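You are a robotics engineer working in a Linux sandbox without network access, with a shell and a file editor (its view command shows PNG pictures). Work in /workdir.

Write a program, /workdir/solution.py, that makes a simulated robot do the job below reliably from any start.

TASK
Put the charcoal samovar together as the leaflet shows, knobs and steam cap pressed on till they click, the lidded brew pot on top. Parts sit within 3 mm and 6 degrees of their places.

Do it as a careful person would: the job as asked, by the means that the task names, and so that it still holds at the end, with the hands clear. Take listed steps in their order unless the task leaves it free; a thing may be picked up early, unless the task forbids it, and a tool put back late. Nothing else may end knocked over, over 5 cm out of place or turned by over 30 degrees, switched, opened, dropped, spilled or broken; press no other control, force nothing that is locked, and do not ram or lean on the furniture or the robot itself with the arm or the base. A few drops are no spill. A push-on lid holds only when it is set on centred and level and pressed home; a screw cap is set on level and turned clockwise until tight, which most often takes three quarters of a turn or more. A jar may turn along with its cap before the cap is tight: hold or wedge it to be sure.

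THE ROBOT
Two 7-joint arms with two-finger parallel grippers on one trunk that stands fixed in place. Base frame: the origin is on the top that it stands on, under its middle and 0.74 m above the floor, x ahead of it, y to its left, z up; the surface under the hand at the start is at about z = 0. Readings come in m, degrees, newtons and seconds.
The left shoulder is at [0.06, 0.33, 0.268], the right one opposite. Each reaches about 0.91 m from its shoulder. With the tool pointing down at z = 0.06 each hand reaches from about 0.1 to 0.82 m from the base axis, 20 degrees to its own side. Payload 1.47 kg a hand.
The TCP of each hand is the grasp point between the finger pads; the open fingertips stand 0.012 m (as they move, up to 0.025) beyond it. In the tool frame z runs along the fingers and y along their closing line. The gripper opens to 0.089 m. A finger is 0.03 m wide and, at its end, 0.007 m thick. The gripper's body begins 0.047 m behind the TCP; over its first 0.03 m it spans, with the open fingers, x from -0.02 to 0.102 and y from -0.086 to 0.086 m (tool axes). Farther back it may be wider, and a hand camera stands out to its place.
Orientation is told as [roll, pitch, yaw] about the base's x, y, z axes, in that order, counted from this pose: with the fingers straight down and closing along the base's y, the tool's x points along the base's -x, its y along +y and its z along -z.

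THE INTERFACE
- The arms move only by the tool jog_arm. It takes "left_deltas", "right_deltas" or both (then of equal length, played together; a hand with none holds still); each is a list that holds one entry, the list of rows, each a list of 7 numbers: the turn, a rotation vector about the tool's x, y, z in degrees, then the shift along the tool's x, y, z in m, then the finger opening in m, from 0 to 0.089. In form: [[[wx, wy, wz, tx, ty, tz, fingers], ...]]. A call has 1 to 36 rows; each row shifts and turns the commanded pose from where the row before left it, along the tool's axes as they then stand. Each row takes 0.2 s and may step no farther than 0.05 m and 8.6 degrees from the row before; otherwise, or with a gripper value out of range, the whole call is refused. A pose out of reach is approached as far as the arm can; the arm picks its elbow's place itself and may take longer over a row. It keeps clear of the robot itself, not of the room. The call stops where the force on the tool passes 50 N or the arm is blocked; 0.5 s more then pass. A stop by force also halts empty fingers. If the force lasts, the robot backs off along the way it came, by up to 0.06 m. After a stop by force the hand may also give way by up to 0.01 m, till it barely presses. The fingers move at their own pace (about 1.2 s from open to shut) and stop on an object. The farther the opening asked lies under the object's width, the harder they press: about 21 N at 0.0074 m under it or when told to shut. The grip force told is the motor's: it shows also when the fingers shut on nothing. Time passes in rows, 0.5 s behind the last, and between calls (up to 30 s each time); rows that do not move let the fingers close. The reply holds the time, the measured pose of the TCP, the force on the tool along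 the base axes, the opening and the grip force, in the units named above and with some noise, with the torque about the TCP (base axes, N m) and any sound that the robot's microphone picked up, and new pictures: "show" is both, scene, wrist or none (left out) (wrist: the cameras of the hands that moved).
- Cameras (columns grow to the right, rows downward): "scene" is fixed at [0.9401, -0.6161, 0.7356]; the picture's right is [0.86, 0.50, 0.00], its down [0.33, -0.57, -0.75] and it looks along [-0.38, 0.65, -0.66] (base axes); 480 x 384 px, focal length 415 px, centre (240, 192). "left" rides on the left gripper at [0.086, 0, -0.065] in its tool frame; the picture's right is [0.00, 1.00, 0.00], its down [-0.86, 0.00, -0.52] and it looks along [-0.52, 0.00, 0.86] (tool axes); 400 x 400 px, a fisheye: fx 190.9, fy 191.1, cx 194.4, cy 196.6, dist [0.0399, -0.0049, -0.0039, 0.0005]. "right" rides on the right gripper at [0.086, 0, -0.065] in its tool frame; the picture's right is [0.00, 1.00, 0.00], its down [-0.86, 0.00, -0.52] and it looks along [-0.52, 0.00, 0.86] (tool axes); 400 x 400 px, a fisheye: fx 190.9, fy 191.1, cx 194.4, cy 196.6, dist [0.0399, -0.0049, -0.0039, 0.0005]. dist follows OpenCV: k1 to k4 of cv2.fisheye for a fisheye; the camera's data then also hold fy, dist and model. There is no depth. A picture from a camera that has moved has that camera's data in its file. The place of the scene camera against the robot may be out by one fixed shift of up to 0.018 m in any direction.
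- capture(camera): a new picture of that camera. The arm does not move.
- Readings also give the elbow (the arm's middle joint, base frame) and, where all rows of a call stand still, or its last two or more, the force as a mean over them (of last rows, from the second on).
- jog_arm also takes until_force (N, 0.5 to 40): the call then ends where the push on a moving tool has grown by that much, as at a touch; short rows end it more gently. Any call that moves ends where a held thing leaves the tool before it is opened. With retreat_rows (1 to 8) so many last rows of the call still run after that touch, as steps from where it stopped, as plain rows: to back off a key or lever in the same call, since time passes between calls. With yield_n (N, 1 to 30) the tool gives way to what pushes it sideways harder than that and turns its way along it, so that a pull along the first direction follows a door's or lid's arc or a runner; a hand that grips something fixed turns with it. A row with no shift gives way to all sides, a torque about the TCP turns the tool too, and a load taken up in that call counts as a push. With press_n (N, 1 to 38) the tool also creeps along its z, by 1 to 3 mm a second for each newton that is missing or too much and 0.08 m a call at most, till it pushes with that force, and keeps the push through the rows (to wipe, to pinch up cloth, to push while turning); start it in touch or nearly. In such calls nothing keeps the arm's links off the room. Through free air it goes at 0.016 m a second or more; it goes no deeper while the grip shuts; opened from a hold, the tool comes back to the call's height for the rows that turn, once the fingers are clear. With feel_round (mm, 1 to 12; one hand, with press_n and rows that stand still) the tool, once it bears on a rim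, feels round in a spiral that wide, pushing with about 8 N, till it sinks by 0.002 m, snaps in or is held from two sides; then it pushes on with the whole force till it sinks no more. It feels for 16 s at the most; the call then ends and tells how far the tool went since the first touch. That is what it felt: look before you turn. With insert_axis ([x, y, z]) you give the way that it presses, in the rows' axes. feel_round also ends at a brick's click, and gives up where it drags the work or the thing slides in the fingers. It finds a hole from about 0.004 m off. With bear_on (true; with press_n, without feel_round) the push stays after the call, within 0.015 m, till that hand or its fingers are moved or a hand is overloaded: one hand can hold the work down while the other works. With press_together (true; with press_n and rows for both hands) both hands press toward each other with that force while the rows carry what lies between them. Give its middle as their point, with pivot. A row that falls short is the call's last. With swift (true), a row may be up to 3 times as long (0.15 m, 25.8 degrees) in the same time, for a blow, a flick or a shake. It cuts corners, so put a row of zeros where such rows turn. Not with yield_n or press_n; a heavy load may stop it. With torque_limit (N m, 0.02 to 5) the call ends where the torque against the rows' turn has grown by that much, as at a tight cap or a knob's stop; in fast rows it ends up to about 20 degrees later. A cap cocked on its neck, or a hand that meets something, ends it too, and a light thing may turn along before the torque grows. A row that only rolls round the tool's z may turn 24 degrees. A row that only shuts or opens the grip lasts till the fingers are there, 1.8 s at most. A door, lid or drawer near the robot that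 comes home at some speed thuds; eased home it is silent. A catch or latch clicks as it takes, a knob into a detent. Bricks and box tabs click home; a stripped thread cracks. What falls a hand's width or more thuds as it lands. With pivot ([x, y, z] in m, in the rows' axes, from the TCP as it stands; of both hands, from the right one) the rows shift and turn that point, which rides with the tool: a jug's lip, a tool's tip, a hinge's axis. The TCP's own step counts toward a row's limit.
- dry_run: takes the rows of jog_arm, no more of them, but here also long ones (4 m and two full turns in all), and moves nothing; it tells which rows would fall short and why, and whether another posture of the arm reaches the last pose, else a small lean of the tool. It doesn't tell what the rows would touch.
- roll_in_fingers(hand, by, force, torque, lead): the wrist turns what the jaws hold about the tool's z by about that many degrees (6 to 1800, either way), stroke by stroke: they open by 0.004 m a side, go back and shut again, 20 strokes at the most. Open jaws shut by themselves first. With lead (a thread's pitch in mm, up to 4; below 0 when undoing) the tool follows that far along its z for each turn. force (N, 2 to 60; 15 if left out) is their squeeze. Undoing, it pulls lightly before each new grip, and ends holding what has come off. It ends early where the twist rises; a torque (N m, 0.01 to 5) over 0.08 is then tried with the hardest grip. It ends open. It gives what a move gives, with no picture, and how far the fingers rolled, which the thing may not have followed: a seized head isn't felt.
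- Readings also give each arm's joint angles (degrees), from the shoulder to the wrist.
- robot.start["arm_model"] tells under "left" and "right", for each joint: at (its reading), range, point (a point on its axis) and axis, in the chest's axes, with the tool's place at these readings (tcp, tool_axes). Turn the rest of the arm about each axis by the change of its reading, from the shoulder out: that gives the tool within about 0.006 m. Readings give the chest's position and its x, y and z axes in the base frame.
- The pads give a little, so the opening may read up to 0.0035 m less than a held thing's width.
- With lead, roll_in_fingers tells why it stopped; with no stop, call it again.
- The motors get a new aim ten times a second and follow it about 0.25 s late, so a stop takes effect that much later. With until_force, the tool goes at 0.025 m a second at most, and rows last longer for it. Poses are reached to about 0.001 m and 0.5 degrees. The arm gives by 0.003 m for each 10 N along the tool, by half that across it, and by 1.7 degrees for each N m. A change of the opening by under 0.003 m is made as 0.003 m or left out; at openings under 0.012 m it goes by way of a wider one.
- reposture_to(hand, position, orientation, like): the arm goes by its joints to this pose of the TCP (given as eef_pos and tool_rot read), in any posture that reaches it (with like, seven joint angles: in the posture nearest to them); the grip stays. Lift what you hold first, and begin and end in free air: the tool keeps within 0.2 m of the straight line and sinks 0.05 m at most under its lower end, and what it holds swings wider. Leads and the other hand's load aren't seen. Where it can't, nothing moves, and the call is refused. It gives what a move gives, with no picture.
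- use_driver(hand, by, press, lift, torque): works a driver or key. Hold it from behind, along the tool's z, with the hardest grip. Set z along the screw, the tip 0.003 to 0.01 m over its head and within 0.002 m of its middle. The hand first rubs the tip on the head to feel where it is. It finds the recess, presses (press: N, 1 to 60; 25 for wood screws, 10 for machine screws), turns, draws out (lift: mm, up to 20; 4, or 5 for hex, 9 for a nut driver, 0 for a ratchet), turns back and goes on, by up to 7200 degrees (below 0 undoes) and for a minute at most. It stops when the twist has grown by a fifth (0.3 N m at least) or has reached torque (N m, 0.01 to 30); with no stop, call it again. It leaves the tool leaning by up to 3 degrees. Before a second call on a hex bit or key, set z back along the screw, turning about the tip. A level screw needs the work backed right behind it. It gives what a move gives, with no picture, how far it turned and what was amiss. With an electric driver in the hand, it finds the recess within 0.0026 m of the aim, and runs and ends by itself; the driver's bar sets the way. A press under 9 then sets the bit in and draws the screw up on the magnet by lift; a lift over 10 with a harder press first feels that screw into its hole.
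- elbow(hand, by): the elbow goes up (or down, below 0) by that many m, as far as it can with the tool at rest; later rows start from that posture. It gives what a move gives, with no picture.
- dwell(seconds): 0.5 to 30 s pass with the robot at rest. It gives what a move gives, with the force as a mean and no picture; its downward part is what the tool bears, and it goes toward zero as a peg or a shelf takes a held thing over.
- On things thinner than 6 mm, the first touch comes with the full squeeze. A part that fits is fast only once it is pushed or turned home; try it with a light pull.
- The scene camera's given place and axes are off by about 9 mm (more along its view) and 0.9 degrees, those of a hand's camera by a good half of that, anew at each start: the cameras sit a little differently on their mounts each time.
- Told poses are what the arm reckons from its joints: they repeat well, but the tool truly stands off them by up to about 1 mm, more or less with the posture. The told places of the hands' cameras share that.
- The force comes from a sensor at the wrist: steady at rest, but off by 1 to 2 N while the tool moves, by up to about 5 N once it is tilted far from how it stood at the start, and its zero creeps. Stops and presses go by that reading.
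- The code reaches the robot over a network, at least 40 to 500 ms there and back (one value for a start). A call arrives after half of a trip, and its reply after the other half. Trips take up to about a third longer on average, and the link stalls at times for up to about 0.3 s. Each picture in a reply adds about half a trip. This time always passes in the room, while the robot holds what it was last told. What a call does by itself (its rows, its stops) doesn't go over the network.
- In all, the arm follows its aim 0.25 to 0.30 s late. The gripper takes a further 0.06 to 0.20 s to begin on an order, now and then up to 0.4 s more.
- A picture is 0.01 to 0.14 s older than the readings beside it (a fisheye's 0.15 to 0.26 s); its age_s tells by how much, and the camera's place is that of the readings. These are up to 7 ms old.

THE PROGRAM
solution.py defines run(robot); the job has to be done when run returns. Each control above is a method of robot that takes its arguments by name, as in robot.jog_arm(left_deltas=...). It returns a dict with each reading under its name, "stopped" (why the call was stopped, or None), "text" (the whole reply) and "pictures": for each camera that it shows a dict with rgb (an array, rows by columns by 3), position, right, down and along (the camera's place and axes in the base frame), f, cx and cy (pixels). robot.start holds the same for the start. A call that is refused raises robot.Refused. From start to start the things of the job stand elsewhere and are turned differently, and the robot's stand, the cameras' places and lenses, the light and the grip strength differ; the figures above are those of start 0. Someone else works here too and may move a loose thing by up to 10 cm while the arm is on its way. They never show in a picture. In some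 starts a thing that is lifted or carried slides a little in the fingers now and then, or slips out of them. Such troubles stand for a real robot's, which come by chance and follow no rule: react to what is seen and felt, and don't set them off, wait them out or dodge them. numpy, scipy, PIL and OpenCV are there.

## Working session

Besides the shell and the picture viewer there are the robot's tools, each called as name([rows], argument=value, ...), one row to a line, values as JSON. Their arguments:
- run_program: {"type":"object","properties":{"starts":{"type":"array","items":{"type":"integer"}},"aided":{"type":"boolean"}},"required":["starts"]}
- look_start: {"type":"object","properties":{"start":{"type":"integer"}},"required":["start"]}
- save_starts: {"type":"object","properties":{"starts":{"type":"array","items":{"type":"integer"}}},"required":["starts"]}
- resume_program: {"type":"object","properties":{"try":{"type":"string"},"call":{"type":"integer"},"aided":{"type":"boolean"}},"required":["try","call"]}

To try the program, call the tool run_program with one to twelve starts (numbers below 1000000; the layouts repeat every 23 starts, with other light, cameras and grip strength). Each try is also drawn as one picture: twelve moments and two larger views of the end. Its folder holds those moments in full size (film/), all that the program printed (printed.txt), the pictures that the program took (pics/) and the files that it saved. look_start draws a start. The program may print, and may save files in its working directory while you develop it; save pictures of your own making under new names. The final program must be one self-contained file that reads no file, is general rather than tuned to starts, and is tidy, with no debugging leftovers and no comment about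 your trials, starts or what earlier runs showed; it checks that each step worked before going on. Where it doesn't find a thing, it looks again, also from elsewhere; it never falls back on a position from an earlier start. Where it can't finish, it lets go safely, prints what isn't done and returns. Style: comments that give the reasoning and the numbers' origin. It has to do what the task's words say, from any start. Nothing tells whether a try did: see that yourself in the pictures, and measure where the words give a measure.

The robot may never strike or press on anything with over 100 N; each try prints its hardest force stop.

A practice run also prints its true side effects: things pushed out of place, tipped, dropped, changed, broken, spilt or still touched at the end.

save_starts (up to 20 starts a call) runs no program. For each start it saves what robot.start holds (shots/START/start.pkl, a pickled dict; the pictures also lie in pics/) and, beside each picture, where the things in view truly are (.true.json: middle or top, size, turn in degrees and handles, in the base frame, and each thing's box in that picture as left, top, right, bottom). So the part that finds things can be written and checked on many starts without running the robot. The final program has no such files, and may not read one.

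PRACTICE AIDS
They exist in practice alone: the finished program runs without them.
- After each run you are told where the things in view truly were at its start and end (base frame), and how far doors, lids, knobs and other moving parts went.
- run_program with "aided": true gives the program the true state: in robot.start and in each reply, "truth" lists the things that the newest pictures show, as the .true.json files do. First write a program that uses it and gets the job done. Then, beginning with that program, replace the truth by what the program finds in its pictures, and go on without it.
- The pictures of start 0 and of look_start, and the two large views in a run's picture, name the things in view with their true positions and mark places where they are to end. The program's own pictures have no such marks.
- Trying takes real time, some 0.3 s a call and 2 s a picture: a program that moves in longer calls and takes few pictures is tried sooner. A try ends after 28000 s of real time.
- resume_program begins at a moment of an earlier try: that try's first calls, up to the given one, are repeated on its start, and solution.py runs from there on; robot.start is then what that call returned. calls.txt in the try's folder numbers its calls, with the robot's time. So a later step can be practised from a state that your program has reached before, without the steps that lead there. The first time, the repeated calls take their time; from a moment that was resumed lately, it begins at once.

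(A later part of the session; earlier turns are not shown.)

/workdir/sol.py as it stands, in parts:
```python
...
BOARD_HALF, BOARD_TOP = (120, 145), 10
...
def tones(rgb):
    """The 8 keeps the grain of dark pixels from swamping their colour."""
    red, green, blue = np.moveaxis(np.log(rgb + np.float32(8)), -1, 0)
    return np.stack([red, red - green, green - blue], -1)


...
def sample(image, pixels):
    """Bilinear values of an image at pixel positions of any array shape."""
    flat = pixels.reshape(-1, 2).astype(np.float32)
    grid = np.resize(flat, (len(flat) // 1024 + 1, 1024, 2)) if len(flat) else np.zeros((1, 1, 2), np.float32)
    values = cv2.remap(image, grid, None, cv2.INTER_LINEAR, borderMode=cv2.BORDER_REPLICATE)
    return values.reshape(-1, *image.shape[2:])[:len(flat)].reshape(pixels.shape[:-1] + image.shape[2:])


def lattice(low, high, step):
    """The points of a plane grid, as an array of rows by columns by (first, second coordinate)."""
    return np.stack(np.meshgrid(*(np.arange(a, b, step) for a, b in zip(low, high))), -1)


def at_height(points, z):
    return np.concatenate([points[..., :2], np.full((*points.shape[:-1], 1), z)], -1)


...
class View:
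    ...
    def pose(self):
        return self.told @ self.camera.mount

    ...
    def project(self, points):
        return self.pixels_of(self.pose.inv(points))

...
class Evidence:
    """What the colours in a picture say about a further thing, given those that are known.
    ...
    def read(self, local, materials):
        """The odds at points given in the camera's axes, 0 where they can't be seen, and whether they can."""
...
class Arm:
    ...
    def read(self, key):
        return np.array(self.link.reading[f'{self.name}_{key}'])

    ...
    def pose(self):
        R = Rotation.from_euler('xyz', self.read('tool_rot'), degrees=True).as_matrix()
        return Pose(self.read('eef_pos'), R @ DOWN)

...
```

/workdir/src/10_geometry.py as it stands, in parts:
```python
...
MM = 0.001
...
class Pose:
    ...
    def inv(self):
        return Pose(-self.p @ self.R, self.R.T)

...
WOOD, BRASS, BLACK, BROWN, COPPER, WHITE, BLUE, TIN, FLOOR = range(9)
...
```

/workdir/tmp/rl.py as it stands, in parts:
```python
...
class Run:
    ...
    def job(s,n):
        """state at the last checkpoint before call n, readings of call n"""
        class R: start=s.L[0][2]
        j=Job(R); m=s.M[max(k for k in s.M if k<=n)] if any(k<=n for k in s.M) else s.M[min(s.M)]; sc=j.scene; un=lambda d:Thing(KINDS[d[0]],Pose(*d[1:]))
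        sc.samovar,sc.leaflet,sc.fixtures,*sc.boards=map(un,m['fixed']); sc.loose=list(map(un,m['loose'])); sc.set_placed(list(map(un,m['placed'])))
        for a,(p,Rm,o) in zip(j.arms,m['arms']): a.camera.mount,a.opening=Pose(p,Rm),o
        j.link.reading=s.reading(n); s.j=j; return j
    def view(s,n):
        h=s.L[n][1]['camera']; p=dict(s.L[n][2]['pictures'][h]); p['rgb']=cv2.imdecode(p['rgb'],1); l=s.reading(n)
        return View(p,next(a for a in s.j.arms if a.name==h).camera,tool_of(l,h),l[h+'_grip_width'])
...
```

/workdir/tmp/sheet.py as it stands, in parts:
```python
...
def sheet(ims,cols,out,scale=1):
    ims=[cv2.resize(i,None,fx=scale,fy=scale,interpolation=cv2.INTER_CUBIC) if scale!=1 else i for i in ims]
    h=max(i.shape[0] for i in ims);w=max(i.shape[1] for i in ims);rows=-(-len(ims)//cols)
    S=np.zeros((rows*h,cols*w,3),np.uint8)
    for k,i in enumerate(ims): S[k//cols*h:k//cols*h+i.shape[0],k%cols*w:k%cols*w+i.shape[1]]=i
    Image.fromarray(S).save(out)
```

```bash
cd /workdir; cat tmp/rl.py; cat tmp/harness.py; ls runs; cat tmp/t3b.py | head -50
```

```text
"""a logged run: views, scene at a checkpoint"""
from dd import *
import sol
KINDS={k.name:k for k in (*KIND.values(),FIXTURES)}
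class Run:
    def __init__(s,run):
        s.dir=glob.glob(f'/workdir/runs/{run}*')[0]; s.L=pickle.load(open(s.dir+'/log.pkl','rb')); s.M=pickle.load(open(s.dir+'/marks.pkl','rb'))
    def reading(s,n):
        while isinstance(s.L[n][2],str) or s.L[n][0]=='capture': n-=1
        return s.L[n][2]
    def job(s,n):
        """state at the last checkpoint before call n, readings of call n"""
        class R: start=s.L[0][2]
        j=Job(R); m=s.M[max(k for k in s.M if k<=n)] if any(k<=n for k in s.M) else s.M[min(s.M)]; sc=j.scene; un=lambda d:Thing(KINDS[d[0]],Pose(*d[1:]))
        sc.samovar,sc.leaflet,sc.fixtures,*sc.boards=map(un,m['fixed']); sc.loose=list(map(un,m['loose'])); sc.set_placed(list(map(un,m['placed'])))
        for a,(p,Rm,o) in zip(j.arms,m['arms']): a.camera.mount,a.opening=Pose(p,Rm),o
        j.link.reading=s.reading(n); s.j=j; return j
    def view(s,n):
        h=s.L[n][1]['camera']; p=dict(s.L[n][2]['pictures'][h]); p['rgb']=cv2.imdecode(p['rgb'],1); l=s.reading(n)
        return View(p,next(a for a in s.j.arms if a.name==h).camera,tool_of(l,h),l[h+'_grip_width'])
    def views(s,n,count):
        return [s.view(k) for k in [k for k in range(n+1) if s.L[k][0]=='capture'][-count:]]
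    def truth(s,n,kind):
        return [u for u in s.L[n][2].get('truth',[]) if KIND.get(u['name']) is kind]
def whole(v,things,n=600):
    im=cv2.resize(v.rgb,(n,n),interpolation=cv2.INTER_CUBIC)
    for t in things: dots(im,(outline(t,v,[o for o in things if o is not t])[1]+.5)*n/400-.5)
    return im


# ================================================================ development harness (not part of the final program)
import pickle as _pickle, time as _time, traceback as _tb
np.set_printoptions(precision=1, suppress=True, linewidth=200)
_KIND = {'ring lid': LID, 'samovar crown': CROWN, 'brew pot lid': POT_LID, 'little brew pot': POT, 'wooden grip': GRIP,
         'copper flue': FLUE, 'steam cap': CAP, 'black lid knob': KNOB, 'tap key': KEY, 'charcoal samovar': SAMOVAR,
         'samovar leaflet': LEAFLET, 'polishing board': BOARD, 'drying board': BOARD}


_real = {}
_RESUME = None


class _Spy:
    def __init__(s, robot):
        s.r, s.Refused, s.log, s.truth, s.n, s.pics = robot, robot.Refused, [], [], 0, 0
        s.start = robot.start
        s.log.append(('start', {}, s.slim(robot.start)))
        s.t = 0

    def slim(s, r):
        r = dict(r)
        if r.get('pictures'):
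            r['pictures'] = {k: {**p, 'rgb': cv2.imencode('.png', p['rgb'])[1]} for k, p in r['pictures'].items()}
        return r

    def __getattr__(s, name):
        def call(**a):
            s.n += 1
            t0 = _time.time()
            try:
                r = getattr(s.r, name)(**a)
                _real.setdefault(name, np.zeros(3))[:] += 1, _time.time() - t0, (r.get('t') or s.t) - s.t
            except s.Refused as e:
                s.log.append((name, a, str(e)))
                raise
            s.log.append((name, a, s.slim(r)))
            s.t = r.get('t') or s.t
            if name == 'capture':
                s.truth = r.get('truth') or []
                s.pics += 1
            if r.get('heard'):
                _say('HEARD', r['heard'])
            return r
        return call


def _say(*a):
    print(f'[{_spy.n:4d} {_spy.t:5.0f}s]', *a)


def _vs(thing):
    """belief minus truth"""
    kind = thing.kind
    us = [u for u in _spy.truth if _KIND.get(u['name']) is kind]
    if not us:
        return 'truth?'
    mid = thing.pose([0, -0.0284, 0.075]) if kind is SAMOVAR else thing.middle
    u = min(us, key=lambda u: np.linalg.norm(u['centre'] - mid))
    txt = f"d{(mid - u['centre']) * 1e3}"
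    if kind is GRIP:
        return txt + f" yaw{(bearing(thing.pose.axis) - u['yaw']) % 180 - 90:.1f} tilt {90 - angle(thing.pose.axis, Z):.1f}"
    tl = angle(thing.pose.axis, Z)
    if tl > 0.1 or u['tilt']:
        txt += f" tilt {tl:.1f}/{u['tilt']}"
    if kind.period:
        txt += f" yaw{(bearing(thing.pose.R[:, 0]) - u['yaw'] + kind.period / 2) % kind.period - kind.period / 2:.1f}"
    return txt


def _wrap(owner, name, after):
    get = (lambda: globals()[name]) if owner is None else (lambda: getattr(owner, name))
    f = get()
    static = owner is not None and isinstance(owner.__dict__[name], staticmethod)

    def g(*a, **k):
        r = f(*a, **k)
        try:
            after(r, *a, **k)
        except Exception as e:
            print('harness', name, repr(e))
        return r
    if owner is None:
        globals()[name] = g
    else:
        setattr(owner, name, staticmethod(g) if static else g)


_lean = lambda R: round(angle(R[:, 2], -Z))
_last = {}
_wrap(Job, 'bears_out', lambda r, s, v, o: _last.update(b=[np.round(support(t, v, h), 2).tolist() for t, h in ((s, o), (Thing(FITTINGS, s.pose), o + [s]))]))
_wrap(Job, 'calibrate', lambda r, j, arm: _say('calibrated', arm.name, arm.camera.mount.p * 1e3, turn_of(arm.camera.mount.R), _last['b'], _vs(j.scene.samovar)))
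_wrap(Job, 'take_bearings', lambda r, j: [_say('  ', t.kind.name, t.middle * 1e3, 'tilt', round(angle(t.pose.axis, Z)), 'yaw', round(bearing(t.pose.R[:, 0]))) for t in j.scene.things()])
_wrap(None, 'examine', lambda r, g, v, o, gr: _say('examine', g.kind.name, r[0].middle * 1e3, 'merit %.2f' % r[1], _vs(r[0])))
_wrap(Job, 'seek', lambda r, j, *a: _say('SOUGHT', r.kind.name, r.middle * 1e3))
_wrap(Job, 'refind_samovar', lambda r, j: _say('REFOUND', j.scene.samovar.pose.p * 1e3, _last['b'], _vs(j.scene.samovar)))
_wrap(Job, 'choose', lambda r, j, *a: _say('NO PLAN') if not r[1] else _say('plan', r[0].kind.name, 'ASIDE tilt %d' % angle(r[1].placing.pose.axis, Z) if r[2] else 'seat', r[1].arm.name, 'cost %.1f' % r[1].cost, 'lean', _lean((r[0].pose @ r[1].grasp.pose).R), _lean((r[1].placing.pose @ r[1].grasp.pose).R), 'w', r[1].grasp.width * 1e3, 'open', round(r[1].opening * 1e3), round(r[1].placing.opening * 1e3), 'gcost %.2f' % r[1].grasp.cost))
_wrap(None, 'plan_shove', lambda r, s, a, p: _say('SHOVE', p.kind.name, r[0].name, 'lean', _lean(r[1].R), r[2] * 1e3))
_wrap(Job, 'take', lambda r, j, p, pl: _say('  taken', 'w %.1f' % (pl.arm.width * 1e3), 'grip', pl.arm.read('gripper_force'), 'hover', _vs(p)))
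_wrap(None, 'find_load', lambda r, h, v, o, l: _say('  load' if l else '  rest', 'share %.2f' % r[1], 'moved', (r[0].middle - h.middle) @ v.tool.R * 1e3, turn_of(r[0].pose.R @ h.pose.R.T) @ v.tool.R, _vs(r[0])))
_wrap(Job, 'track_samovar', lambda r, j, v, o: _say('  track', r, _last['b'], _vs(j.scene.samovar)))
_wrap(Arm, 'move', lambda r, a, g, step=0.03, touch=None: r and _say('    touch', touch, 'short by', (a.pose.p - g.p) * 1e3, 'F', a.read('ft_force')))
_wrap(Job, 'sits', lambda r, j, p, s: difference(p, j.seat_of(s))[0] < 0.02 and _say('  sits', r, j.scene.samovar.pose.R.T @ (p.middle - j.seat_of(s)(p.kind.middle)) * 1e3, 'deg %.1f' % difference(p, j.seat_of(s))[1], _vs(p)))
_wrap(Job, 'advance', lambda r, j, s: r and _say('DONE', s.kind.name, 'cpu %.0f' % _time.process_time()))
_wrap(Job, 'review', lambda r, j: [_say('   REVIEW', t.kind.name, t.middle * 1e3, 'tilt', round(angle(t.pose.axis, Z))) for t in j.scene.loose])
_wrap(Job, 'put_aside', lambda r, j, a, d: _say('  put aside', j.scene.loose[-1].middle * 1e3, 'tilt', round(angle(j.scene.loose[-1].pose.axis, Z))))
_wrap(Arm, 'press_down', lambda r, a, f: [_say('     press', np.array(x[a.name + '_eef_pos']) * 1e3, np.array(x[a.name + '_ft_force']), x['stopped'] or '') for x in (l[2] for l in _spy.log[_last['p']:])])
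_wrap(Arm, 'move', lambda r, *a, **k: _last.update(p=len(_spy.log) - 1))
_KINDS = {k.name: k for k in (*_KIND.values(), FIXTURES)}
_pack = lambda t: (t.kind.name, t.pose.p, t.pose.R)
_unpack = lambda d: Thing(_KINDS[d[0]], Pose(*d[1:]))
_marks = {}
_advance, _bearings, _do = Job.advance, Job.take_bearings, Job.do


def _adv(j, step):
    s = j.scene
    _marks[_spy.n] = dict(fixed=[_pack(t) for t in (s.samovar, s.leaflet, s.fixtures, *s.boards)], loose=[_pack(t) for t in s.loose], placed=[_pack(t) for t in s.placed],
                          arms=[(a.camera.mount.p, a.camera.mount.R, a.opening) for a in j.arms], surveys=j.surveys)
    _say('-- step', len(s.placed), step.kind.name)
    return _advance(j, step)


def _restore(j):
    m, s = _pickle.load(open(_RESUME[0], 'rb'))[_RESUME[1]], j.scene
    s.samovar, s.leaflet, s.fixtures, *s.boards = map(_unpack, m['fixed'])
    s.loose = list(map(_unpack, m['loose']))
    s.set_placed(list(map(_unpack, m['placed'])))
    j.surveys, _spy.n = m['surveys'], _RESUME[1]
    for a, (p, R, o) in zip(j.arms, m['arms']):
        a.camera.mount, a.opening = Pose(p, R), o


Job.advance = _adv
Job.do = lambda j, step: _do(j, step) if step is STEPS[len(j.scene.placed)] else None
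Job.take_bearings = lambda j: _restore(j) if _RESUME else _bearings(j)
_run = run


def run(robot):
    global _spy
    _spy = _Spy(robot)
    try:
        _run(_spy)
    except Exception:
        print(_tb.format_exc())
    finally:
        _say('END', _real, 'pictures', _spy.pics, 'cpu %.0f' % _time.process_time())
        if type(robot).__name__ != 'Replay':
            _pickle.dump(_spy.log, open('log.pkl', 'wb'))
            _pickle.dump(_marks, open('marks.pkl', 'wb'))
002_start1
004_start0
005_start13
006_start14
007_start14
008_start22
008_start5
008_start6
009_start11
010_start11
011_start16
011_start21
012_start0
012_start1
012_start13
012_start15
012_start19
012_start2
012_start3
012_start5
012_start7
012_start8
013_start11
014_start11
015_start0
016_start44
017_start39
018_start30
019_start25
019_start53
020_start10
020_start18
021_start26
021_start36
022_start28
022_start38
022_start46
022_start49
023_start46
024_start70
024_start77
024_start79
024_start87
024_start88
"""survey finder on the dataset: values of true and of false finds"""
from dd import *
import sol,time
MOUNT.update(pickle.load(open('tmp/mounts2.pkl','rb'))); F=pickle.load(open('tmp/found.pkl','rb')); KN={k.name:k for k in KIND.values()}
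last={}
_m=sol.merit
good={};bad={}
for st in map(int,sys.argv[1:]) if sys.argv[1:] else runs():
    if st in (1,15): continue
    S=load(st); C=cams_of(st); V=views_of(S,C,'survey'); T=truth_of(S,'survey')
    sc=Scene(); sc.samovar=Thing(SAMOVAR,tpose(T['charcoal samovar'][0])); sc.leaflet=Thing(LEAFLET,Pose(*F[st][1][1:])); sc.boards=[Thing(BOARD,Pose(*f[1:])) for f in F[st][2:4]]
    sc.fixtures=find_fixtures(sc.boards,V,sc.things()); E=[Evidence(v,sc.things()) for v in V]; line=str(st)
    def value(p):
        near=[e for e in E if e.view.shows(e.view.project(p.middle))]
        vote=max([v for v,s in sightings(p.kind,E,sc.ground,8) if span(s,p.middle)<p.kind.radius+.01]+[0]); return merit(p,near,sc.things())+.5*vote
    for k in (LID,FLUE,POT,CROWN,POT_LID,KEY,GRIP,GRIP,KNOB,KNOB,CAP):
        p=find_part(k,E,sc.things(),sc.ground)
        if p is None: line+=f' | {k.name} NONE'; continue
        u=min([u for n in T if KIND.get(n) is k for u in T[n]],key=lambda u:np.linalg.norm(u['centre']-p.middle))
        tl=angle(p.pose.axis,Z); tl=abs(tl-90) if k is GRIP else min(tl,180-tl) if k.reversible else tl
        line+=f" | {k.name[-5:]} {np.linalg.norm(u['centre']-p.middle)*1e3:.0f} {value(p):.2f}"+(f" t{tl:.0f}/{u['tilt']}" if abs(tl-u['tilt'])>20 else '')
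        [e.explain(p) for e in E]; sc.loose.append(p)
    line+='\n    false:'
    for k in SEARCH_ORDER:
        p=find_part(k,E,sc.things(),sc.ground,least=.2)
        if p: line+=f' {k.name} {value(p):.2f} {p.middle[:2]}'
    print(line,flush=True)
```

```bash
cd /workdir; cat src/40_sight.py
```

```text
# ---------------------------------------------------------------- pictures

# Where things may lie: the part of the table top between the robot's feet and the far edge, x and y in m.
FIELD = np.array([(0.25, -0.58), (0.78, 0.52)])

# Colour clusters, measured on sample pictures under many lights. A colour is log R, log R/G and log G/B, less the
# same for the table's wood in that picture, which takes out the exposure and the colour cast.
# Each row: material, share, mean, and the lower triangle of the Cholesky factor of the scatter.
CLUSTERS = [
    (WOOD, 0.89, (0.03, -0.01, -0.01), (0.103, -0.025, 0.029, -0.010, 0.041, 0.041)),
    (WOOD, 0.11, (-0.34, 0.05, 0.03), (0.173, -0.014, 0.038, -0.019, 0.042, 0.043)),
    (FLOOR, 1.00, (-0.10, 0.17, 0.25), (0.099, -0.026, 0.030, -0.021, 0.028, 0.043)),
    (BRASS, 0.37, (-0.03, 0.06, 0.34), (0.220, -0.099, 0.057, -0.132, 0.146, 0.156)),
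    (BRASS, 0.35, (-0.35, 0.26, 0.78), (0.136, -0.024, 0.092, -0.076, 0.174, 0.157)),
    (BRASS, 0.18, (-0.54, 0.29, 0.78), (0.199, -0.031, 0.098, -0.030, 0.190, 0.207)),
    (BRASS, 0.09, (-0.87, 0.50, 1.03), (0.251, -0.065, 0.104, 0.281, -0.071, 0.184)),
    (BLACK, 0.49, (-1.11, -0.10, -0.20), (0.600, -0.032, 0.047, -0.046, 0.021, 0.053)),
    (BLACK, 0.33, (-1.19, 0.09, 0.03), (0.637, -0.047, 0.082, 0.006, 0.139, 0.113)),
    (BLACK, 0.18, (-2.02, 0.48, 0.03), (0.498, 0.125, 0.245, 0.327, -0.185, 0.122)),
    (BROWN, 0.73, (-0.56, 0.30, 0.17), (0.248, -0.108, 0.085, -0.116, 0.076, 0.103)),
    (BROWN, 0.27, (-1.00, 0.42, 0.40), (0.241, -0.078, 0.107, -0.015, 0.125, 0.194)),
    (COPPER, 0.32, (-0.23, 0.36, 0.29), (0.217, -0.175, 0.138, -0.198, 0.144, 0.075)),
    (COPPER, 0.68, (-0.27, 0.67, 0.73), (0.108, -0.019, 0.051, -0.027, 0.083, 0.075)),
    (WHITE, 0.78, (0.16, -0.16, -0.29), (0.116, -0.021, 0.032, -0.023, 0.031, 0.033)),
    (WHITE, 0.22, (-0.29, -0.04, -0.15), (0.260, -0.035, 0.062, -0.041, 0.089, 0.051)),
    (BLUE, 1.00, (-0.78, -0.13, -0.45), (0.482, 0.031, 0.137, 0.150, 0.155, 0.077)),
    (TIN, 1.00, (-1.53, -0.08, -0.11), (0.491, -0.018, 0.069, -0.019, 0.059, 0.087))]


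def tones(rgb):
    """The 8 keeps the grain of dark pixels from swamping their colour."""
    red, green, blue = np.moveaxis(np.log(rgb + np.float32(8)), -1, 0)
    return np.stack([red, red - green, green - blue], -1)


def likelihoods(colours):
    """The density of each colour under each material; the small constant stands for glints and reflections."""
    density = np.full((FLOOR + 1, len(colours)), 0.003, np.float32)
    for material, share, mean, (a, b, c, d, e, f) in CLUSTERS:
        z = (colours - np.float32(mean)) @ np.linalg.inv([(a, 0, 0), (b, c, 0), (d, e, f)]).T.astype(np.float32)
        density[material] += share / (15.7 * a * c * f) * np.exp(-0.5 * np.minimum((z * z).sum(1), 60))
    return density


def sample(image, pixels):
    """Bilinear values of an image at pixel positions of any array shape."""
    flat = pixels.reshape(-1, 2).astype(np.float32)
    grid = np.resize(flat, (len(flat) // 1024 + 1, 1024, 2)) if len(flat) else np.zeros((1, 1, 2), np.float32)
    values = cv2.remap(image, grid, None, cv2.INTER_LINEAR, borderMode=cv2.BORDER_REPLICATE)
    return values.reshape(-1, *image.shape[2:])[:len(flat)].reshape(pixels.shape[:-1] + image.shape[2:])


def lattice(low, high, step):
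    """The points of a plane grid, as an array of rows by columns by (first, second coordinate)."""
    return np.stack(np.meshgrid(*(np.arange(a, b, step) for a, b in zip(low, high))), -1)


def at_height(points, z):
    return np.concatenate([points[..., :2], np.full((*points.shape[:-1], 1), z)], -1)


class Camera:
    """How a hand camera truly sits, against where it is told to be."""

    def __init__(self):
        self.mount = Pose()


class View:
    """One picture of a hand camera, with the pose and the opening of that hand."""

    def __init__(self, picture, camera, tool, width):
        self.camera, self.tool, self.hand = camera, tool, hand_at(round(width, 4))
        u, _, vt = np.linalg.svd(np.column_stack([picture[k] for k in ('right', 'down', 'along')]))
        self.told = Pose(picture['position'], u @ vt)
        self.rgb = picture['rgb']
        self.image = self.rgb.astype(np.float32)
        self.size = np.array(self.rgb.shape[1::-1])
        self.focal = np.array([picture['f'], picture['fy']], np.float32)
        self.centre = np.array([picture['cx'], picture['cy']], np.float32)
        self.dist = [float(k) for k in picture['dist']]

    @property
    def pose(self):
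        return self.told @ self.camera.mount

    def stretch(self, theta):
        k, t = self.dist, theta * theta
        return 1 + t * (k[0] + t * (k[1] + t * (k[2] + t * k[3])))

    def pixels_of(self, local):
        """Where points given in the camera's own axes appear."""
        r = np.sqrt(local[..., 0] ** 2 + local[..., 1] ** 2) + 1e-9
        theta = np.minimum(np.arctan2(r, local[..., 2]), 1.6)
        return local[..., :2] * (theta * self.stretch(theta) / r)[..., None] * self.focal + self.centre

    def project(self, points):
        return self.pixels_of(self.pose.inv(points))

    def rays(self, pixels):
        m = (pixels - self.centre) / self.focal
        theta = r = np.maximum(np.linalg.norm(m, axis=-1, keepdims=True), 1e-12)
        for _ in range(4):
            theta = r / self.stretch(theta)
        return np.concatenate([m * np.sin(theta) / r, np.cos(theta)], -1) @ self.pose.R.T

    def shows(self, pixels):
        """The lens lights a circle of some 210 px; its rim is dim and smeared."""
        inside = (pixels > 3).all(-1) & (pixels < self.size - 4).all(-1)
        return inside & (np.linalg.norm(pixels - self.centre, axis=-1) < 200)

    def hand_depth(self, rays):
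        return self.hand.cast(self.tool.inv(self.pose.p), rays @ self.tool.R)

    def depth(self, rays, things):
        """How far each ray goes before the hand or one of the things stops it."""
        return np.min([self.hand_depth(rays)] + [thing.cast(self.pose.p, rays)[0] for thing in things], 0)

    @cached_property
    def wood(self):
        """The colour of the table: the median over the pixels that look at it, of those that could be wood."""
        pixels = lattice((0, 0), self.size, 5).reshape(-1, 2)
        rays = self.rays(pixels)
        spots = self.pose.p[:2] + rays[:, :2] * self.pose.p[2] / np.maximum(-rays[:, 2:], 0.01)
        colours = tones(sample(self.image, pixels))
        # Under any light the wood has log G/B between 0.2 and 0.5; brass lies above, white and black below.
        good = self.shows(pixels) & (abs(colours[:, 2] - 0.36) < 0.24) & (colours[:, 0] > 4)
        table = good & (spots > (0.1, -0.6)).all(1) & (spots < (0.73, 0.5)).all(1)
        return np.median(colours[table if table.sum() > 50 else good if good.any() else slice(None)], 0)


# ---------------------------------------------------------------- finding things by their colours

class Evidence:
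    """What the colours in a picture say about a further thing, given those that are known.
    With a centre and a radius, only the part of the picture round that ball is used."""

    def __init__(self, view, things, centre=None, radius=None):
        self.view, self.pose = view, view.pose
        low, high = np.zeros(2), view.size
        if centre is not None:
            outline = view.project(centre + radius * SIGHTS)
            low, high = np.clip(outline.min(0), 0, high - 2), np.clip(outline.max(0), 2, high)
        self.step = 1 if np.prod(high - low) < 150 ** 2 else 1.6
        self.corner = np.floor(low).astype(np.float32)
        pixels = lattice(self.corner, np.maximum(high, self.corner + 2), self.step)
        self.rows, self.columns = pixels.shape[:2]
        pixels = pixels.reshape(-1, 2)
        self.rays = view.rays(pixels)
        self.density = likelihoods(tones(sample(view.image, pixels)) - view.wood)
        # Where nothing is known, it is mostly wood, beyond the table the floor, and now and then anything else.
        spots = self.pose.p[0] + self.rays[:, 0] * self.pose.p[2] / np.maximum(-self.rays[:, 2], 0.01)
        self.rival = (0.6 * self.density[WOOD] + np.where(spots > 0.72, 0.4, 0.01) * self.density[FLOOR]
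                      + 0.01 * self.density.sum(0) + 0.004)
        self.depth = np.where(view.shows(pixels), view.hand_depth(self.rays), 0)
        self.depth[np.isfinite(self.depth)] = 0
        for thing in things:
            self.explain(thing)

    def explain(self, thing):
        """From now on the thing hides what is behind it, and its own colour is no news in front of it."""
        distance, material = thing.cast(self.pose.p, self.rays)
        hit = np.flatnonzero(distance < self.depth)
        self.depth[hit] = distance[hit] + 0.002
        if thing.kind is LEAFLET:  # printed in all colours
            self.rival[hit] = self.density[:, hit].max(0)
        else:
            self.rival[hit] = np.maximum(self.density[material[hit], hit], 0.3 * self.rival[hit])
        self.__dict__.pop('odds', None)

    @cached_property
    def odds(self):
        """From -1, surely not that material, to 1."""
        return (self.density - self.rival) / (self.density + self.rival)

    def read(self, local, materials):
        """The odds at points given in the camera's axes, 0 where they can't be seen, and whether they can."""
        column, row = np.moveaxis((self.view.pixels_of(local) - self.corner) / self.step + 0.5, -1, 0)
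        inside = (column >= 0) & (column < self.columns) & (row >= 0) & (row < self.rows)
        index = (row.astype(int) * self.columns + column.astype(int)) * inside
        seen = inside & (np.einsum('...i,...i', local, local) < self.depth[index] ** 2)
        return self.odds[materials, index] * seen, seen


def likeness(kind, middles, turns, evidence):
    """For each guess of where the thing's middle is and how it is turned: the odds summed over the area that it
    would cover in the pictures, and that area. Both are solid angles."""
    points, materials, shown = kind.dots
    points = (points - kind.middle).astype(np.float32)
    score, area = np.zeros((2, len(middles)))
    for e in evidence:
        sight = np.einsum('nij,ni->nj', turns, e.pose.p - middles)
        weight = shown[(sight @ SIGHTS.T).argmax(1)]
        local = points @ (turns.transpose(0, 2, 1) @ e.pose.R).astype(np.float32)
        odds, seen = e.read(local + e.pose.inv(middles).astype(np.float32)[:, None], materials)
        near = 1 / (sight * sight).sum(1)
        score += (weight * odds).sum(1) * near
        area += (weight * seen).sum(1) * near
    return score, area


def climb(kind, middles, turns, evidence, leeway, ground=None, rounds=9, keep=4):
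    """Improve all guesses side by side by a pattern search whose steps shrink from the leeway, dropping the worst
    as it goes. With a ground, each guess is let down onto it. Gives things, the best first."""

    def moved(steps):
        n, tries = steps.shape[:2]
        R = Rotation.from_rotvec(steps[..., 3:].reshape(-1, 3), degrees=True).as_matrix() @ np.repeat(turns, tries, 0)
        p = (middles[:, None] + steps[..., :3]).reshape(-1, 3)
        if ground:
            points = (kind.dots[0] - kind.middle) @ R.transpose(0, 2, 1) + p[:, None]
            p[:, 2] += (ground(points) - points[..., 2]).max(1)
        return p.reshape(n, tries, 3), R.reshape(n, tries, 3, 3), likeness(kind, p, R, evidence)[0].reshape(n, tries)

    middles, turns, scores = (a[:, 0] for a in moved(np.zeros((len(middles), 1, 6))))
    axes = np.diag(leeway)[(leeway > 0) & ((np.arange(6) != 2) | (ground is None))]
    for k in range(rounds):
        order = np.argsort(-scores)[:max(keep, int(20 * 0.65 ** k))]
        middles, turns, scores = middles[order], turns[order], scores[order]
        steps = axes * 0.78 ** k
        probes = moved(np.tile(np.vstack([steps, -steps]), (len(order), 1, 1)))
        ahead, behind = np.split(probes[2], 2, 1)
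        bend = np.maximum(2 * scores[:, None] - ahead - behind, 0.5 * abs(ahead - behind) + 1e-12)
        leap = moved(((0.5 * (ahead - behind) / bend) @ steps)[:, None] * np.array([0.5, 1])[:, None])
        options = [np.concatenate([a[:, None], b, c], 1) for a, b, c in zip((middles, turns, scores), probes, leap)]
        middles, turns, scores = (a[np.arange(len(order)), options[2].argmax(1)] for a in options)
    return [Thing(kind, Pose(middles[i] - turns[i] @ kind.middle, turns[i])) for i in np.argsort(-scores)]


def match(thing, evidence):
    """The thing's summed odds, and their mean over what should be seen of it: near 1 if it is there."""
    score, area = likeness(thing.kind, thing.middle[None], thing.pose.R[None], evidence)
    return score[0], score[0] / (area[0] + 1e-4)


# ---------------------------------------------------------------- fitting things by their edges

def outline(thing, view, others):
    """The thing's edges that show in the view: points, pixels, directions along and across, and weights."""
    shape, pose, eye = thing.kind.shape, thing.pose, view.pose.p
    points, tangents, valid = shape.edges(pose.inv(eye))
    points, tangents = pose(points[valid]), tangents[valid] @ pose.R.T
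    pixels = view.project(points)
    run = (view.project(points + 0.1 * shape.spacing * tangents) - pixels) * 10
    length, distance = np.linalg.norm(run, axis=1), np.linalg.norm(points - eye, axis=1)
    keep = view.shows(pixels) & (length > 0.2)
    keep[keep] = thing.cast(eye, unit(points[keep] - eye))[0] > distance[keep] - 0.0003
    points, pixels, along, length, distance = points[keep], pixels[keep], unit(run[keep]), length[keep], distance[keep]
    across = along[:, ::-1] * (1, -1)
    sides = [view.rays(pixels + s * across) for s in (-1.5, 1.5)]
    keep = np.minimum(*(view.depth(rays, others) for rays in sides)) > distance - 0.001
    # An edge between two materials is sure to show; one within a material only by the shading.
    border = np.not_equal(*(thing.cast(eye, rays)[1] for rays in sides))
    weights = np.minimum(length, 1.5) / 1.5 * np.where(border, 1, 0.25)
    return points[keep], pixels[keep], along[keep], across[keep], weights[keep]


def find_edges(view, pixels, along, across, reach):
    """The offset (px) of the nearby colour step across each model edge, and how clear it is, from 0 to 1."""
    offsets = np.arange(-reach - 1.25, reach + 1.3, 0.5)
    line = pixels[:, None] + offsets[:, None] * across[:, None]
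    profile = sum(sample(view.image, line + k * along[:, None]) for k in (-1, 0, 1)) / 3
    step = np.linalg.norm(profile[:, 3:] - profile[:, :-3], axis=2)
    offsets = offsets[2:-3] + 0.25
    before, here, after = step[:, :-2], step[:, 1:-1], step[:, 2:]
    peaks = here * (here >= before) * (here > after)
    best = np.arange(len(step)), (peaks * np.exp(-0.85 * (offsets / reach) ** 2)).argmax(1)
    fine = 0.25 * (before - after)[best] / np.minimum((before - 2 * here + after)[best], -1e-6)
    # Grain gives steps of up to some 10 grey levels; 35 is a plain edge.
    return offsets[best[1]] + np.clip(fine, -0.25, 0.25), np.minimum(peaks[best] / 35, 1) * (peaks[best] > 10)


def support(thing, views, others):
    """The share of the thing's edges that lie on edges in the pictures, and how much edge (px) was in view."""
    found = total = 0.0
    for view in views:
        _, pixels, along, across, weights = outline(thing, view, others)
        offsets, clarity = find_edges(view, pixels, along, across, 2)
        found += (weights * clarity * np.exp(-0.5 * (offsets / 0.7) ** 2)).sum()
        total += weights.sum()
    return found / (total + 1), 1.5 * total


def fit(thing, views, others, leeway, reaches=(4, 3, 2, 1.5), axes=np.eye(3), pivot=None, calibrate=False):
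    """The thing moved so that its edges lie on those in the pictures. leeway tells how far it may well be off,
    along (m) and about (degrees) the axes, which run through its middle or a pivot in its own frame.
    With calibrate, the mounts of the cameras are corrected as well."""
    thing, pivot = Thing(thing.kind, thing.pose), thing.kind.middle if pivot is None else pivot
    cameras = list(dict.fromkeys(view.camera for view in views)) if calibrate else []
    # The mounts are said to be off by about 5 mm and half a degree.
    prior = np.maximum(np.concatenate([leeway] + [[0.006] * 3 + [0.8] * 3] * len(cameras)), 1e-7)
    gone = np.zeros(len(prior))
    for reach in reaches:
        slopes, errors, weights = [], [], []
        for view in views:
            points, pixels, along, across, weight = outline(thing, view, others)
            offsets, clarity = find_edges(view, pixels, along, across, reach)
            pull = np.column_stack([((view.project(points + 1e-5 * d) - pixels) * across).sum(1) for d in np.eye(3)]) * 1e5
            slope = [pull @ axes, np.radians(np.cross(points - thing.pose(pivot), pull)) @ axes]
            for camera in cameras:
                own = -view.told.R * (camera is view.camera)
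                slope += [pull @ own, np.radians(np.cross(points - view.pose.p, pull)) @ own]
            slopes.append(np.hstack(slope) * prior)
            errors.append(offsets)
            weights.append(weight * clarity ** 2)
        slope, error, weight = np.vstack(slopes), np.concatenate(errors), np.concatenate(weights)
        scale, step = max(0.5, reach / 3), np.zeros(len(prior))
        for _ in range(6):
            # Geman-McClure weights drop the wrong edges; neighbours err together, so four count as one.
            w = weight / (1 + ((error - slope @ step) / scale) ** 2) ** 2 / (4 * scale ** 2)
            step = np.linalg.solve((slope.T * w) @ slope + np.eye(len(prior)), (slope.T * w) @ error - gone)
        gone += step
        step = (step * prior).reshape(-1, 6)
        thing.pose = thing.pose.nudged((step[0].reshape(2, 3) @ axes.T).ravel(), pivot)
        for camera, change in zip(cameras, step[1:]):
            camera.mount = camera.mount.nudged(change)
    return thing
```

```bash
cd /workdir; cat tmp/dd.py; cat > tmp/bd.py <<'E'
"""cache: survey views of logged runs, for the board finder"""
from rl import *
RUNS=['016_start44','017_start39','018_start30','019_start25','019_start53','021_start26','021_start36','022_start28','022_start38','022_start46','022_start49','024_start70','024_start77','024_start79','024_start87','024_start88']
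def survey_of(name):
    r=Run(name); n0=min(r.M); j=r.job(n0)
    caps=[k for k in range(n0+1) if r.L[k][0]=='capture']
    by={h:[k for k in caps if r.L[k][1]['camera']==h] for h in ('left','right')}
    V=[r.view(k) for h in by for k in by[h][-11:-5]]
    T={}
    for k in caps:
        for u in r.L[k][2].get('truth',[]):
            if 'board' in u['name']: T[u['name']]=u
    return r,j,V,T
if __name__=='__main__':
    for name in RUNS:
        r,j,V,T=survey_of(name)
        print(name,len(V),[(n[:3],(np.array(u['centre'])*1e3).round(),round(u['yaw']),u['size']) for n,u in T.items()],[(b.pose.p[:2]*1e3).round() for b in j.scene.boards],flush=True)
E
./py tmp/bd.py
```

```text
"""dataset access on top of sol kinds"""
from dv import *
import glob,re
def runs(): return {int(re.search(r'start(\d+)',d).group(1)):d for d in sorted(glob.glob('/workdir/runs/01[12]_start*'))}
def load(st): return pickle.load(open(runs()[st]+'/shots.pkl','rb'))
MOUNT=pickle.load(open('/workdir/tmp/mounts.pkl','rb'))
KIND={'ring lid':LID,'samovar crown':CROWN,'brew pot lid':POT_LID,'little brew pot':POT,'wooden grip':GRIP,'copper flue':FLUE,'steam cap':CAP,'black lid knob':KNOB,'tap key':KEY,'charcoal samovar':SAMOVAR,'samovar leaflet':LEAFLET,'polishing board':BOARD,'drying board':BOARD}
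def tool_of(l,h): return Pose(l[h+'_eef_pos'],Rotation.from_euler('xyz',l[h+'_tool_rot'],degrees=True).as_matrix()@DOWN)
def tpose(t):
    R=turn(Z*t['yaw'])
    if t['name']=='wooden grip': return Pose(t['centre'],R@turn(X*90))
    if t['name']=='charcoal samovar': return Pose([*t['centre'][:2],0],R)@Pose([0,.0284,0])
    P=Pose([*t['centre'][:2],round(t['centre'][2]-t['size'][2]/2,2 if t['centre'][2]<.075 else 4)],R)
    return P
def views_of(S,cams,tag,hand=None):
    return [View(r['pictures'][h],cams[h],tool_of(l,h),l[h+'_grip_width']) for t,h,r,l in S if t==tag and hand in(None,h)]
def cams_of(st=None):
    c={h:Camera() for h in('left','right')}
    if st is not None:
        for h in c: c[h].mount=mount6(MOUNT[st][h])
    return c
def truth_of(S,tag,hand=None):
    T={}
    for t,h,r,l in S:
        if t==tag and hand in(None,h):
            for n in {u['name'] for u in r['truth']}:
                L=[u for u in r['truth'] if u['name']==n]
                if len(L)>=len(T.get(n,[])): T[n]=L
    return T
def draw(v,things,centre,half,n=300):
    im,to=crop(v,centre,half,n)
    for t in things: dots(im,to(outline(t,v,[o for o in things if o is not t])[0]))
    return im
016_start44 12 [('dry', array([551., 228.,   5.]), 84, [0.24, 0.29, 0.01]), ('gla', array([380., 570.,   5.]), 90, [0.25, 0.16, 0.01]), ('pol', array([ 572., -312.,   15.]), 91, [0.24, 0.29, 0.029])] [array([ 573., -313.]), array([550., 228.])]
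017_start39 12 [('dry', array([543., 187.,   5.]), 89, [0.24, 0.29, 0.01]), ('gla', array([380., 520.,   5.]), 90, [0.25, 0.16, 0.01]), ('pol', array([ 562., -382.,   15.]), 91, [0.24, 0.29, 0.029])] [array([ 563., -383.]), array([543., 188.])]
018_start30 12 [('dry', array([545., 247.,   5.]), 85, [0.24, 0.29, 0.01]), ('gla', array([380., 570.,   5.]), 90, [0.25, 0.16, 0.01]), ('pol', array([ 540., -315.,   15.]), 90, [0.24, 0.29, 0.029])] [array([ 541., -315.]), array([543., 247.])]
019_start25 12 [('dry', array([543., 334.,   5.]), 88, [0.24, 0.29, 0.01]), ('gla', array([380., 670.,   5.]), 90, [0.25, 0.16, 0.01]), ('pol', array([ 526., -220.,   15.]), 90, [0.24, 0.29, 0.029])] [array([ 526., -218.]), array([543., 334.])]
019_start53 12 [('dry', array([545., 247.,   5.]), 85, [0.24, 0.29, 0.01]), ('gla', array([380., 570.,   5.]), 90, [0.25, 0.16, 0.01]), ('pol', array([ 540., -315.,   15.]), 90, [0.24, 0.29, 0.029])] [array([ 538., -316.]), array([545., 248.])]
021_start26 12 [('dry', array([543., 238.,   5.]), 91, [0.24, 0.29, 0.01]), ('gla', array([380., 570.,   5.]), 90, [0.25, 0.16, 0.01]), ('pol', array([ 540., -315.,   15.]), 90, [0.24, 0.29, 0.029])] [array([ 540., -316.]), array([541., 237.])]
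021_start36 12 [('dry', array([538., 241.,   5.]), 87, [0.24, 0.29, 0.01]), ('gla', array([380., 570.,   5.]), 90, [0.25, 0.16, 0.01]), ('pol', array([ 539., -318.,   15.]), 90, [0.24, 0.29, 0.029])] [array([ 539., -319.]), array([539., 241.])]
022_start28 12 [('dry', array([555., 326.,   5.]), 88, [0.24, 0.29, 0.01]), ('pol', array([ 537., -232.,   15.]), 92, [0.24, 0.29, 0.029]), ('gla', array([380., 670.,   5.]), 90, [0.25, 0.16, 0.01])] [array([ 536., -232.]), array([556., 325.])]
022_start38 12 [('dry', array([540., 235.,   5.]), 90, [0.24, 0.29, 0.01]), ('gla', array([380., 570.,   5.]), 90, [0.25, 0.16, 0.01]), ('pol', array([ 546., -316.,   15.]), 93, [0.24, 0.29, 0.029])] [array([ 546., -315.]), array([538., 233.])]
022_start46 12 [('dry', array([539., 309.,   5.]), 89, [0.24, 0.29, 0.01]), ('pol', array([ 546., -290.,   15.]), 98, [0.24, 0.29, 0.029]), ('gla', array([380., 620.,   5.]), 90, [0.25, 0.16, 0.01])] [array([ 546., -290.]), array([540., 309.])]
022_start49 12 [('dry', array([543., 238.,   5.]), 91, [0.24, 0.29, 0.01]), ('gla', array([380., 570.,   5.]), 90, [0.25, 0.16, 0.01]), ('pol', array([ 540., -315.,   15.]), 90, [0.24, 0.29, 0.029])] [array([ 542., -316.]), array([542., 238.])]
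024_start70 12 [('dry', array([538., 245.,   5.]), 92, [0.24, 0.29, 0.01]), ('gla', array([380., 570.,   5.]), 90, [0.25, 0.16, 0.01]), ('pol', array([ 544., -316.,   15.]), 91, [0.24, 0.29, 0.029])] [array([ 544., -316.]), array([540., 246.])]
024_start77 12 [('dry', array([555., 283.,   5.]), 89, [0.24, 0.29, 0.01]), ('pol', array([ 538., -277.,   15.]), 85, [0.24, 0.29, 0.029]), ('gla', array([380., 620.,   5.]), 90, [0.25, 0.16, 0.01])] [array([ 537., -278.]), array([585., 282.])]
024_start79 12 [('dry', array([549., 164.,   5.]), 98, [0.24, 0.29, 0.01]), ('gla', array([380., 520.,   5.]), 90, [0.25, 0.16, 0.01]), ('pol', array([ 518., -380.,   15.]), 91, [0.24, 0.29, 0.029])] [array([ 584., -381.]), array([550., 164.])]
024_start87 12 [('dry', array([500., 315.,   5.]), 97, [0.24, 0.29, 0.01]), ('gla', array([380., 620.,   5.]), 90, [0.25, 0.16, 0.01]), ('pol', array([ 540., -265.,   15.]), 90, [0.24, 0.29, 0.029])] [array([ 539., -265.]), array([500., 314.])]
024_start88 12 [('dry', array([556., 340.,   5.]), 90, [0.24, 0.29, 0.01]), ('gla', array([380., 670.,   5.]), 90, [0.25, 0.16, 0.01]), ('pol', array([ 543., -231.,   15.]), 86, [0.24, 0.29, 0.029])] [array([ 542., -231.]), array([557., 340.])]
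```

```bash
cd /workdir; cat > tmp/bd2.py <<'E'
from bd import *
D={}
for name in RUNS:
    r,j,V,T=survey_of(name); sc=j.scene
    things=[sc.samovar,sc.leaflet]
    E=[Evidence(v,things) for v in V]
    cell=0.002
    for side in (-1,1):
        corner=np.array([0.52-0.32,side*0.27-0.32])
        points=at_height(lattice(corner,corner+0.639,cell),BOARD_TOP*MM)
        slopes,count,mean=0,0,0
        for e in E:
            seen=ndimage.binary_erosion(e.read(e.pose.inv(points),WOOD)[1],iterations=2)[...,None]
            flat=tones(sample(e.view.image,e.view.project(points)))
            slopes,count=slopes+np.stack(np.gradient(flat,axis=(1,0)))*seen,count+seen
            mean=mean+(flat-e.view.wood)*seen
        u=[u for n,u in T.items() if n[:3]==('pol' if side<0 else 'dry')][0]
        D[name,side]=dict(corner=corner,slopes=(slopes/(count+.5)).astype(np.float32),count=count,mean=(mean/(count+.01)).astype(np.float32),truth=(u['centre'],u['yaw']))
    print(name,flush=True)
pickle.dump(D,open('tmp/boards.pkl','wb'))
ims=[]
for k in [('024_start79',-1),('024_start77',1),('024_start87',1),('022_start46',-1)]:
    d=D[k]; ims.append(cv2.resize(np.clip(128+d['mean']*(250,600,600),0,255).astype(np.uint8),(480,480)))
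    ims.append(cv2.resize(np.clip(128+d['slopes'][0]*2500,0,255).astype(np.uint8),(480,480)))
sheet(ims,4,'tmp/a.png')
E
time ./py tmp/bd2.py
```

```text
016_start44
017_start39
018_start30
019_start25
019_start53
021_start26
021_start36
022_start28
022_start38
022_start46
022_start49
024_start70
024_start77
024_start79
024_start87
024_start88
real	1m7.892s
user	0m58.380s
sys	0m4.943s
```

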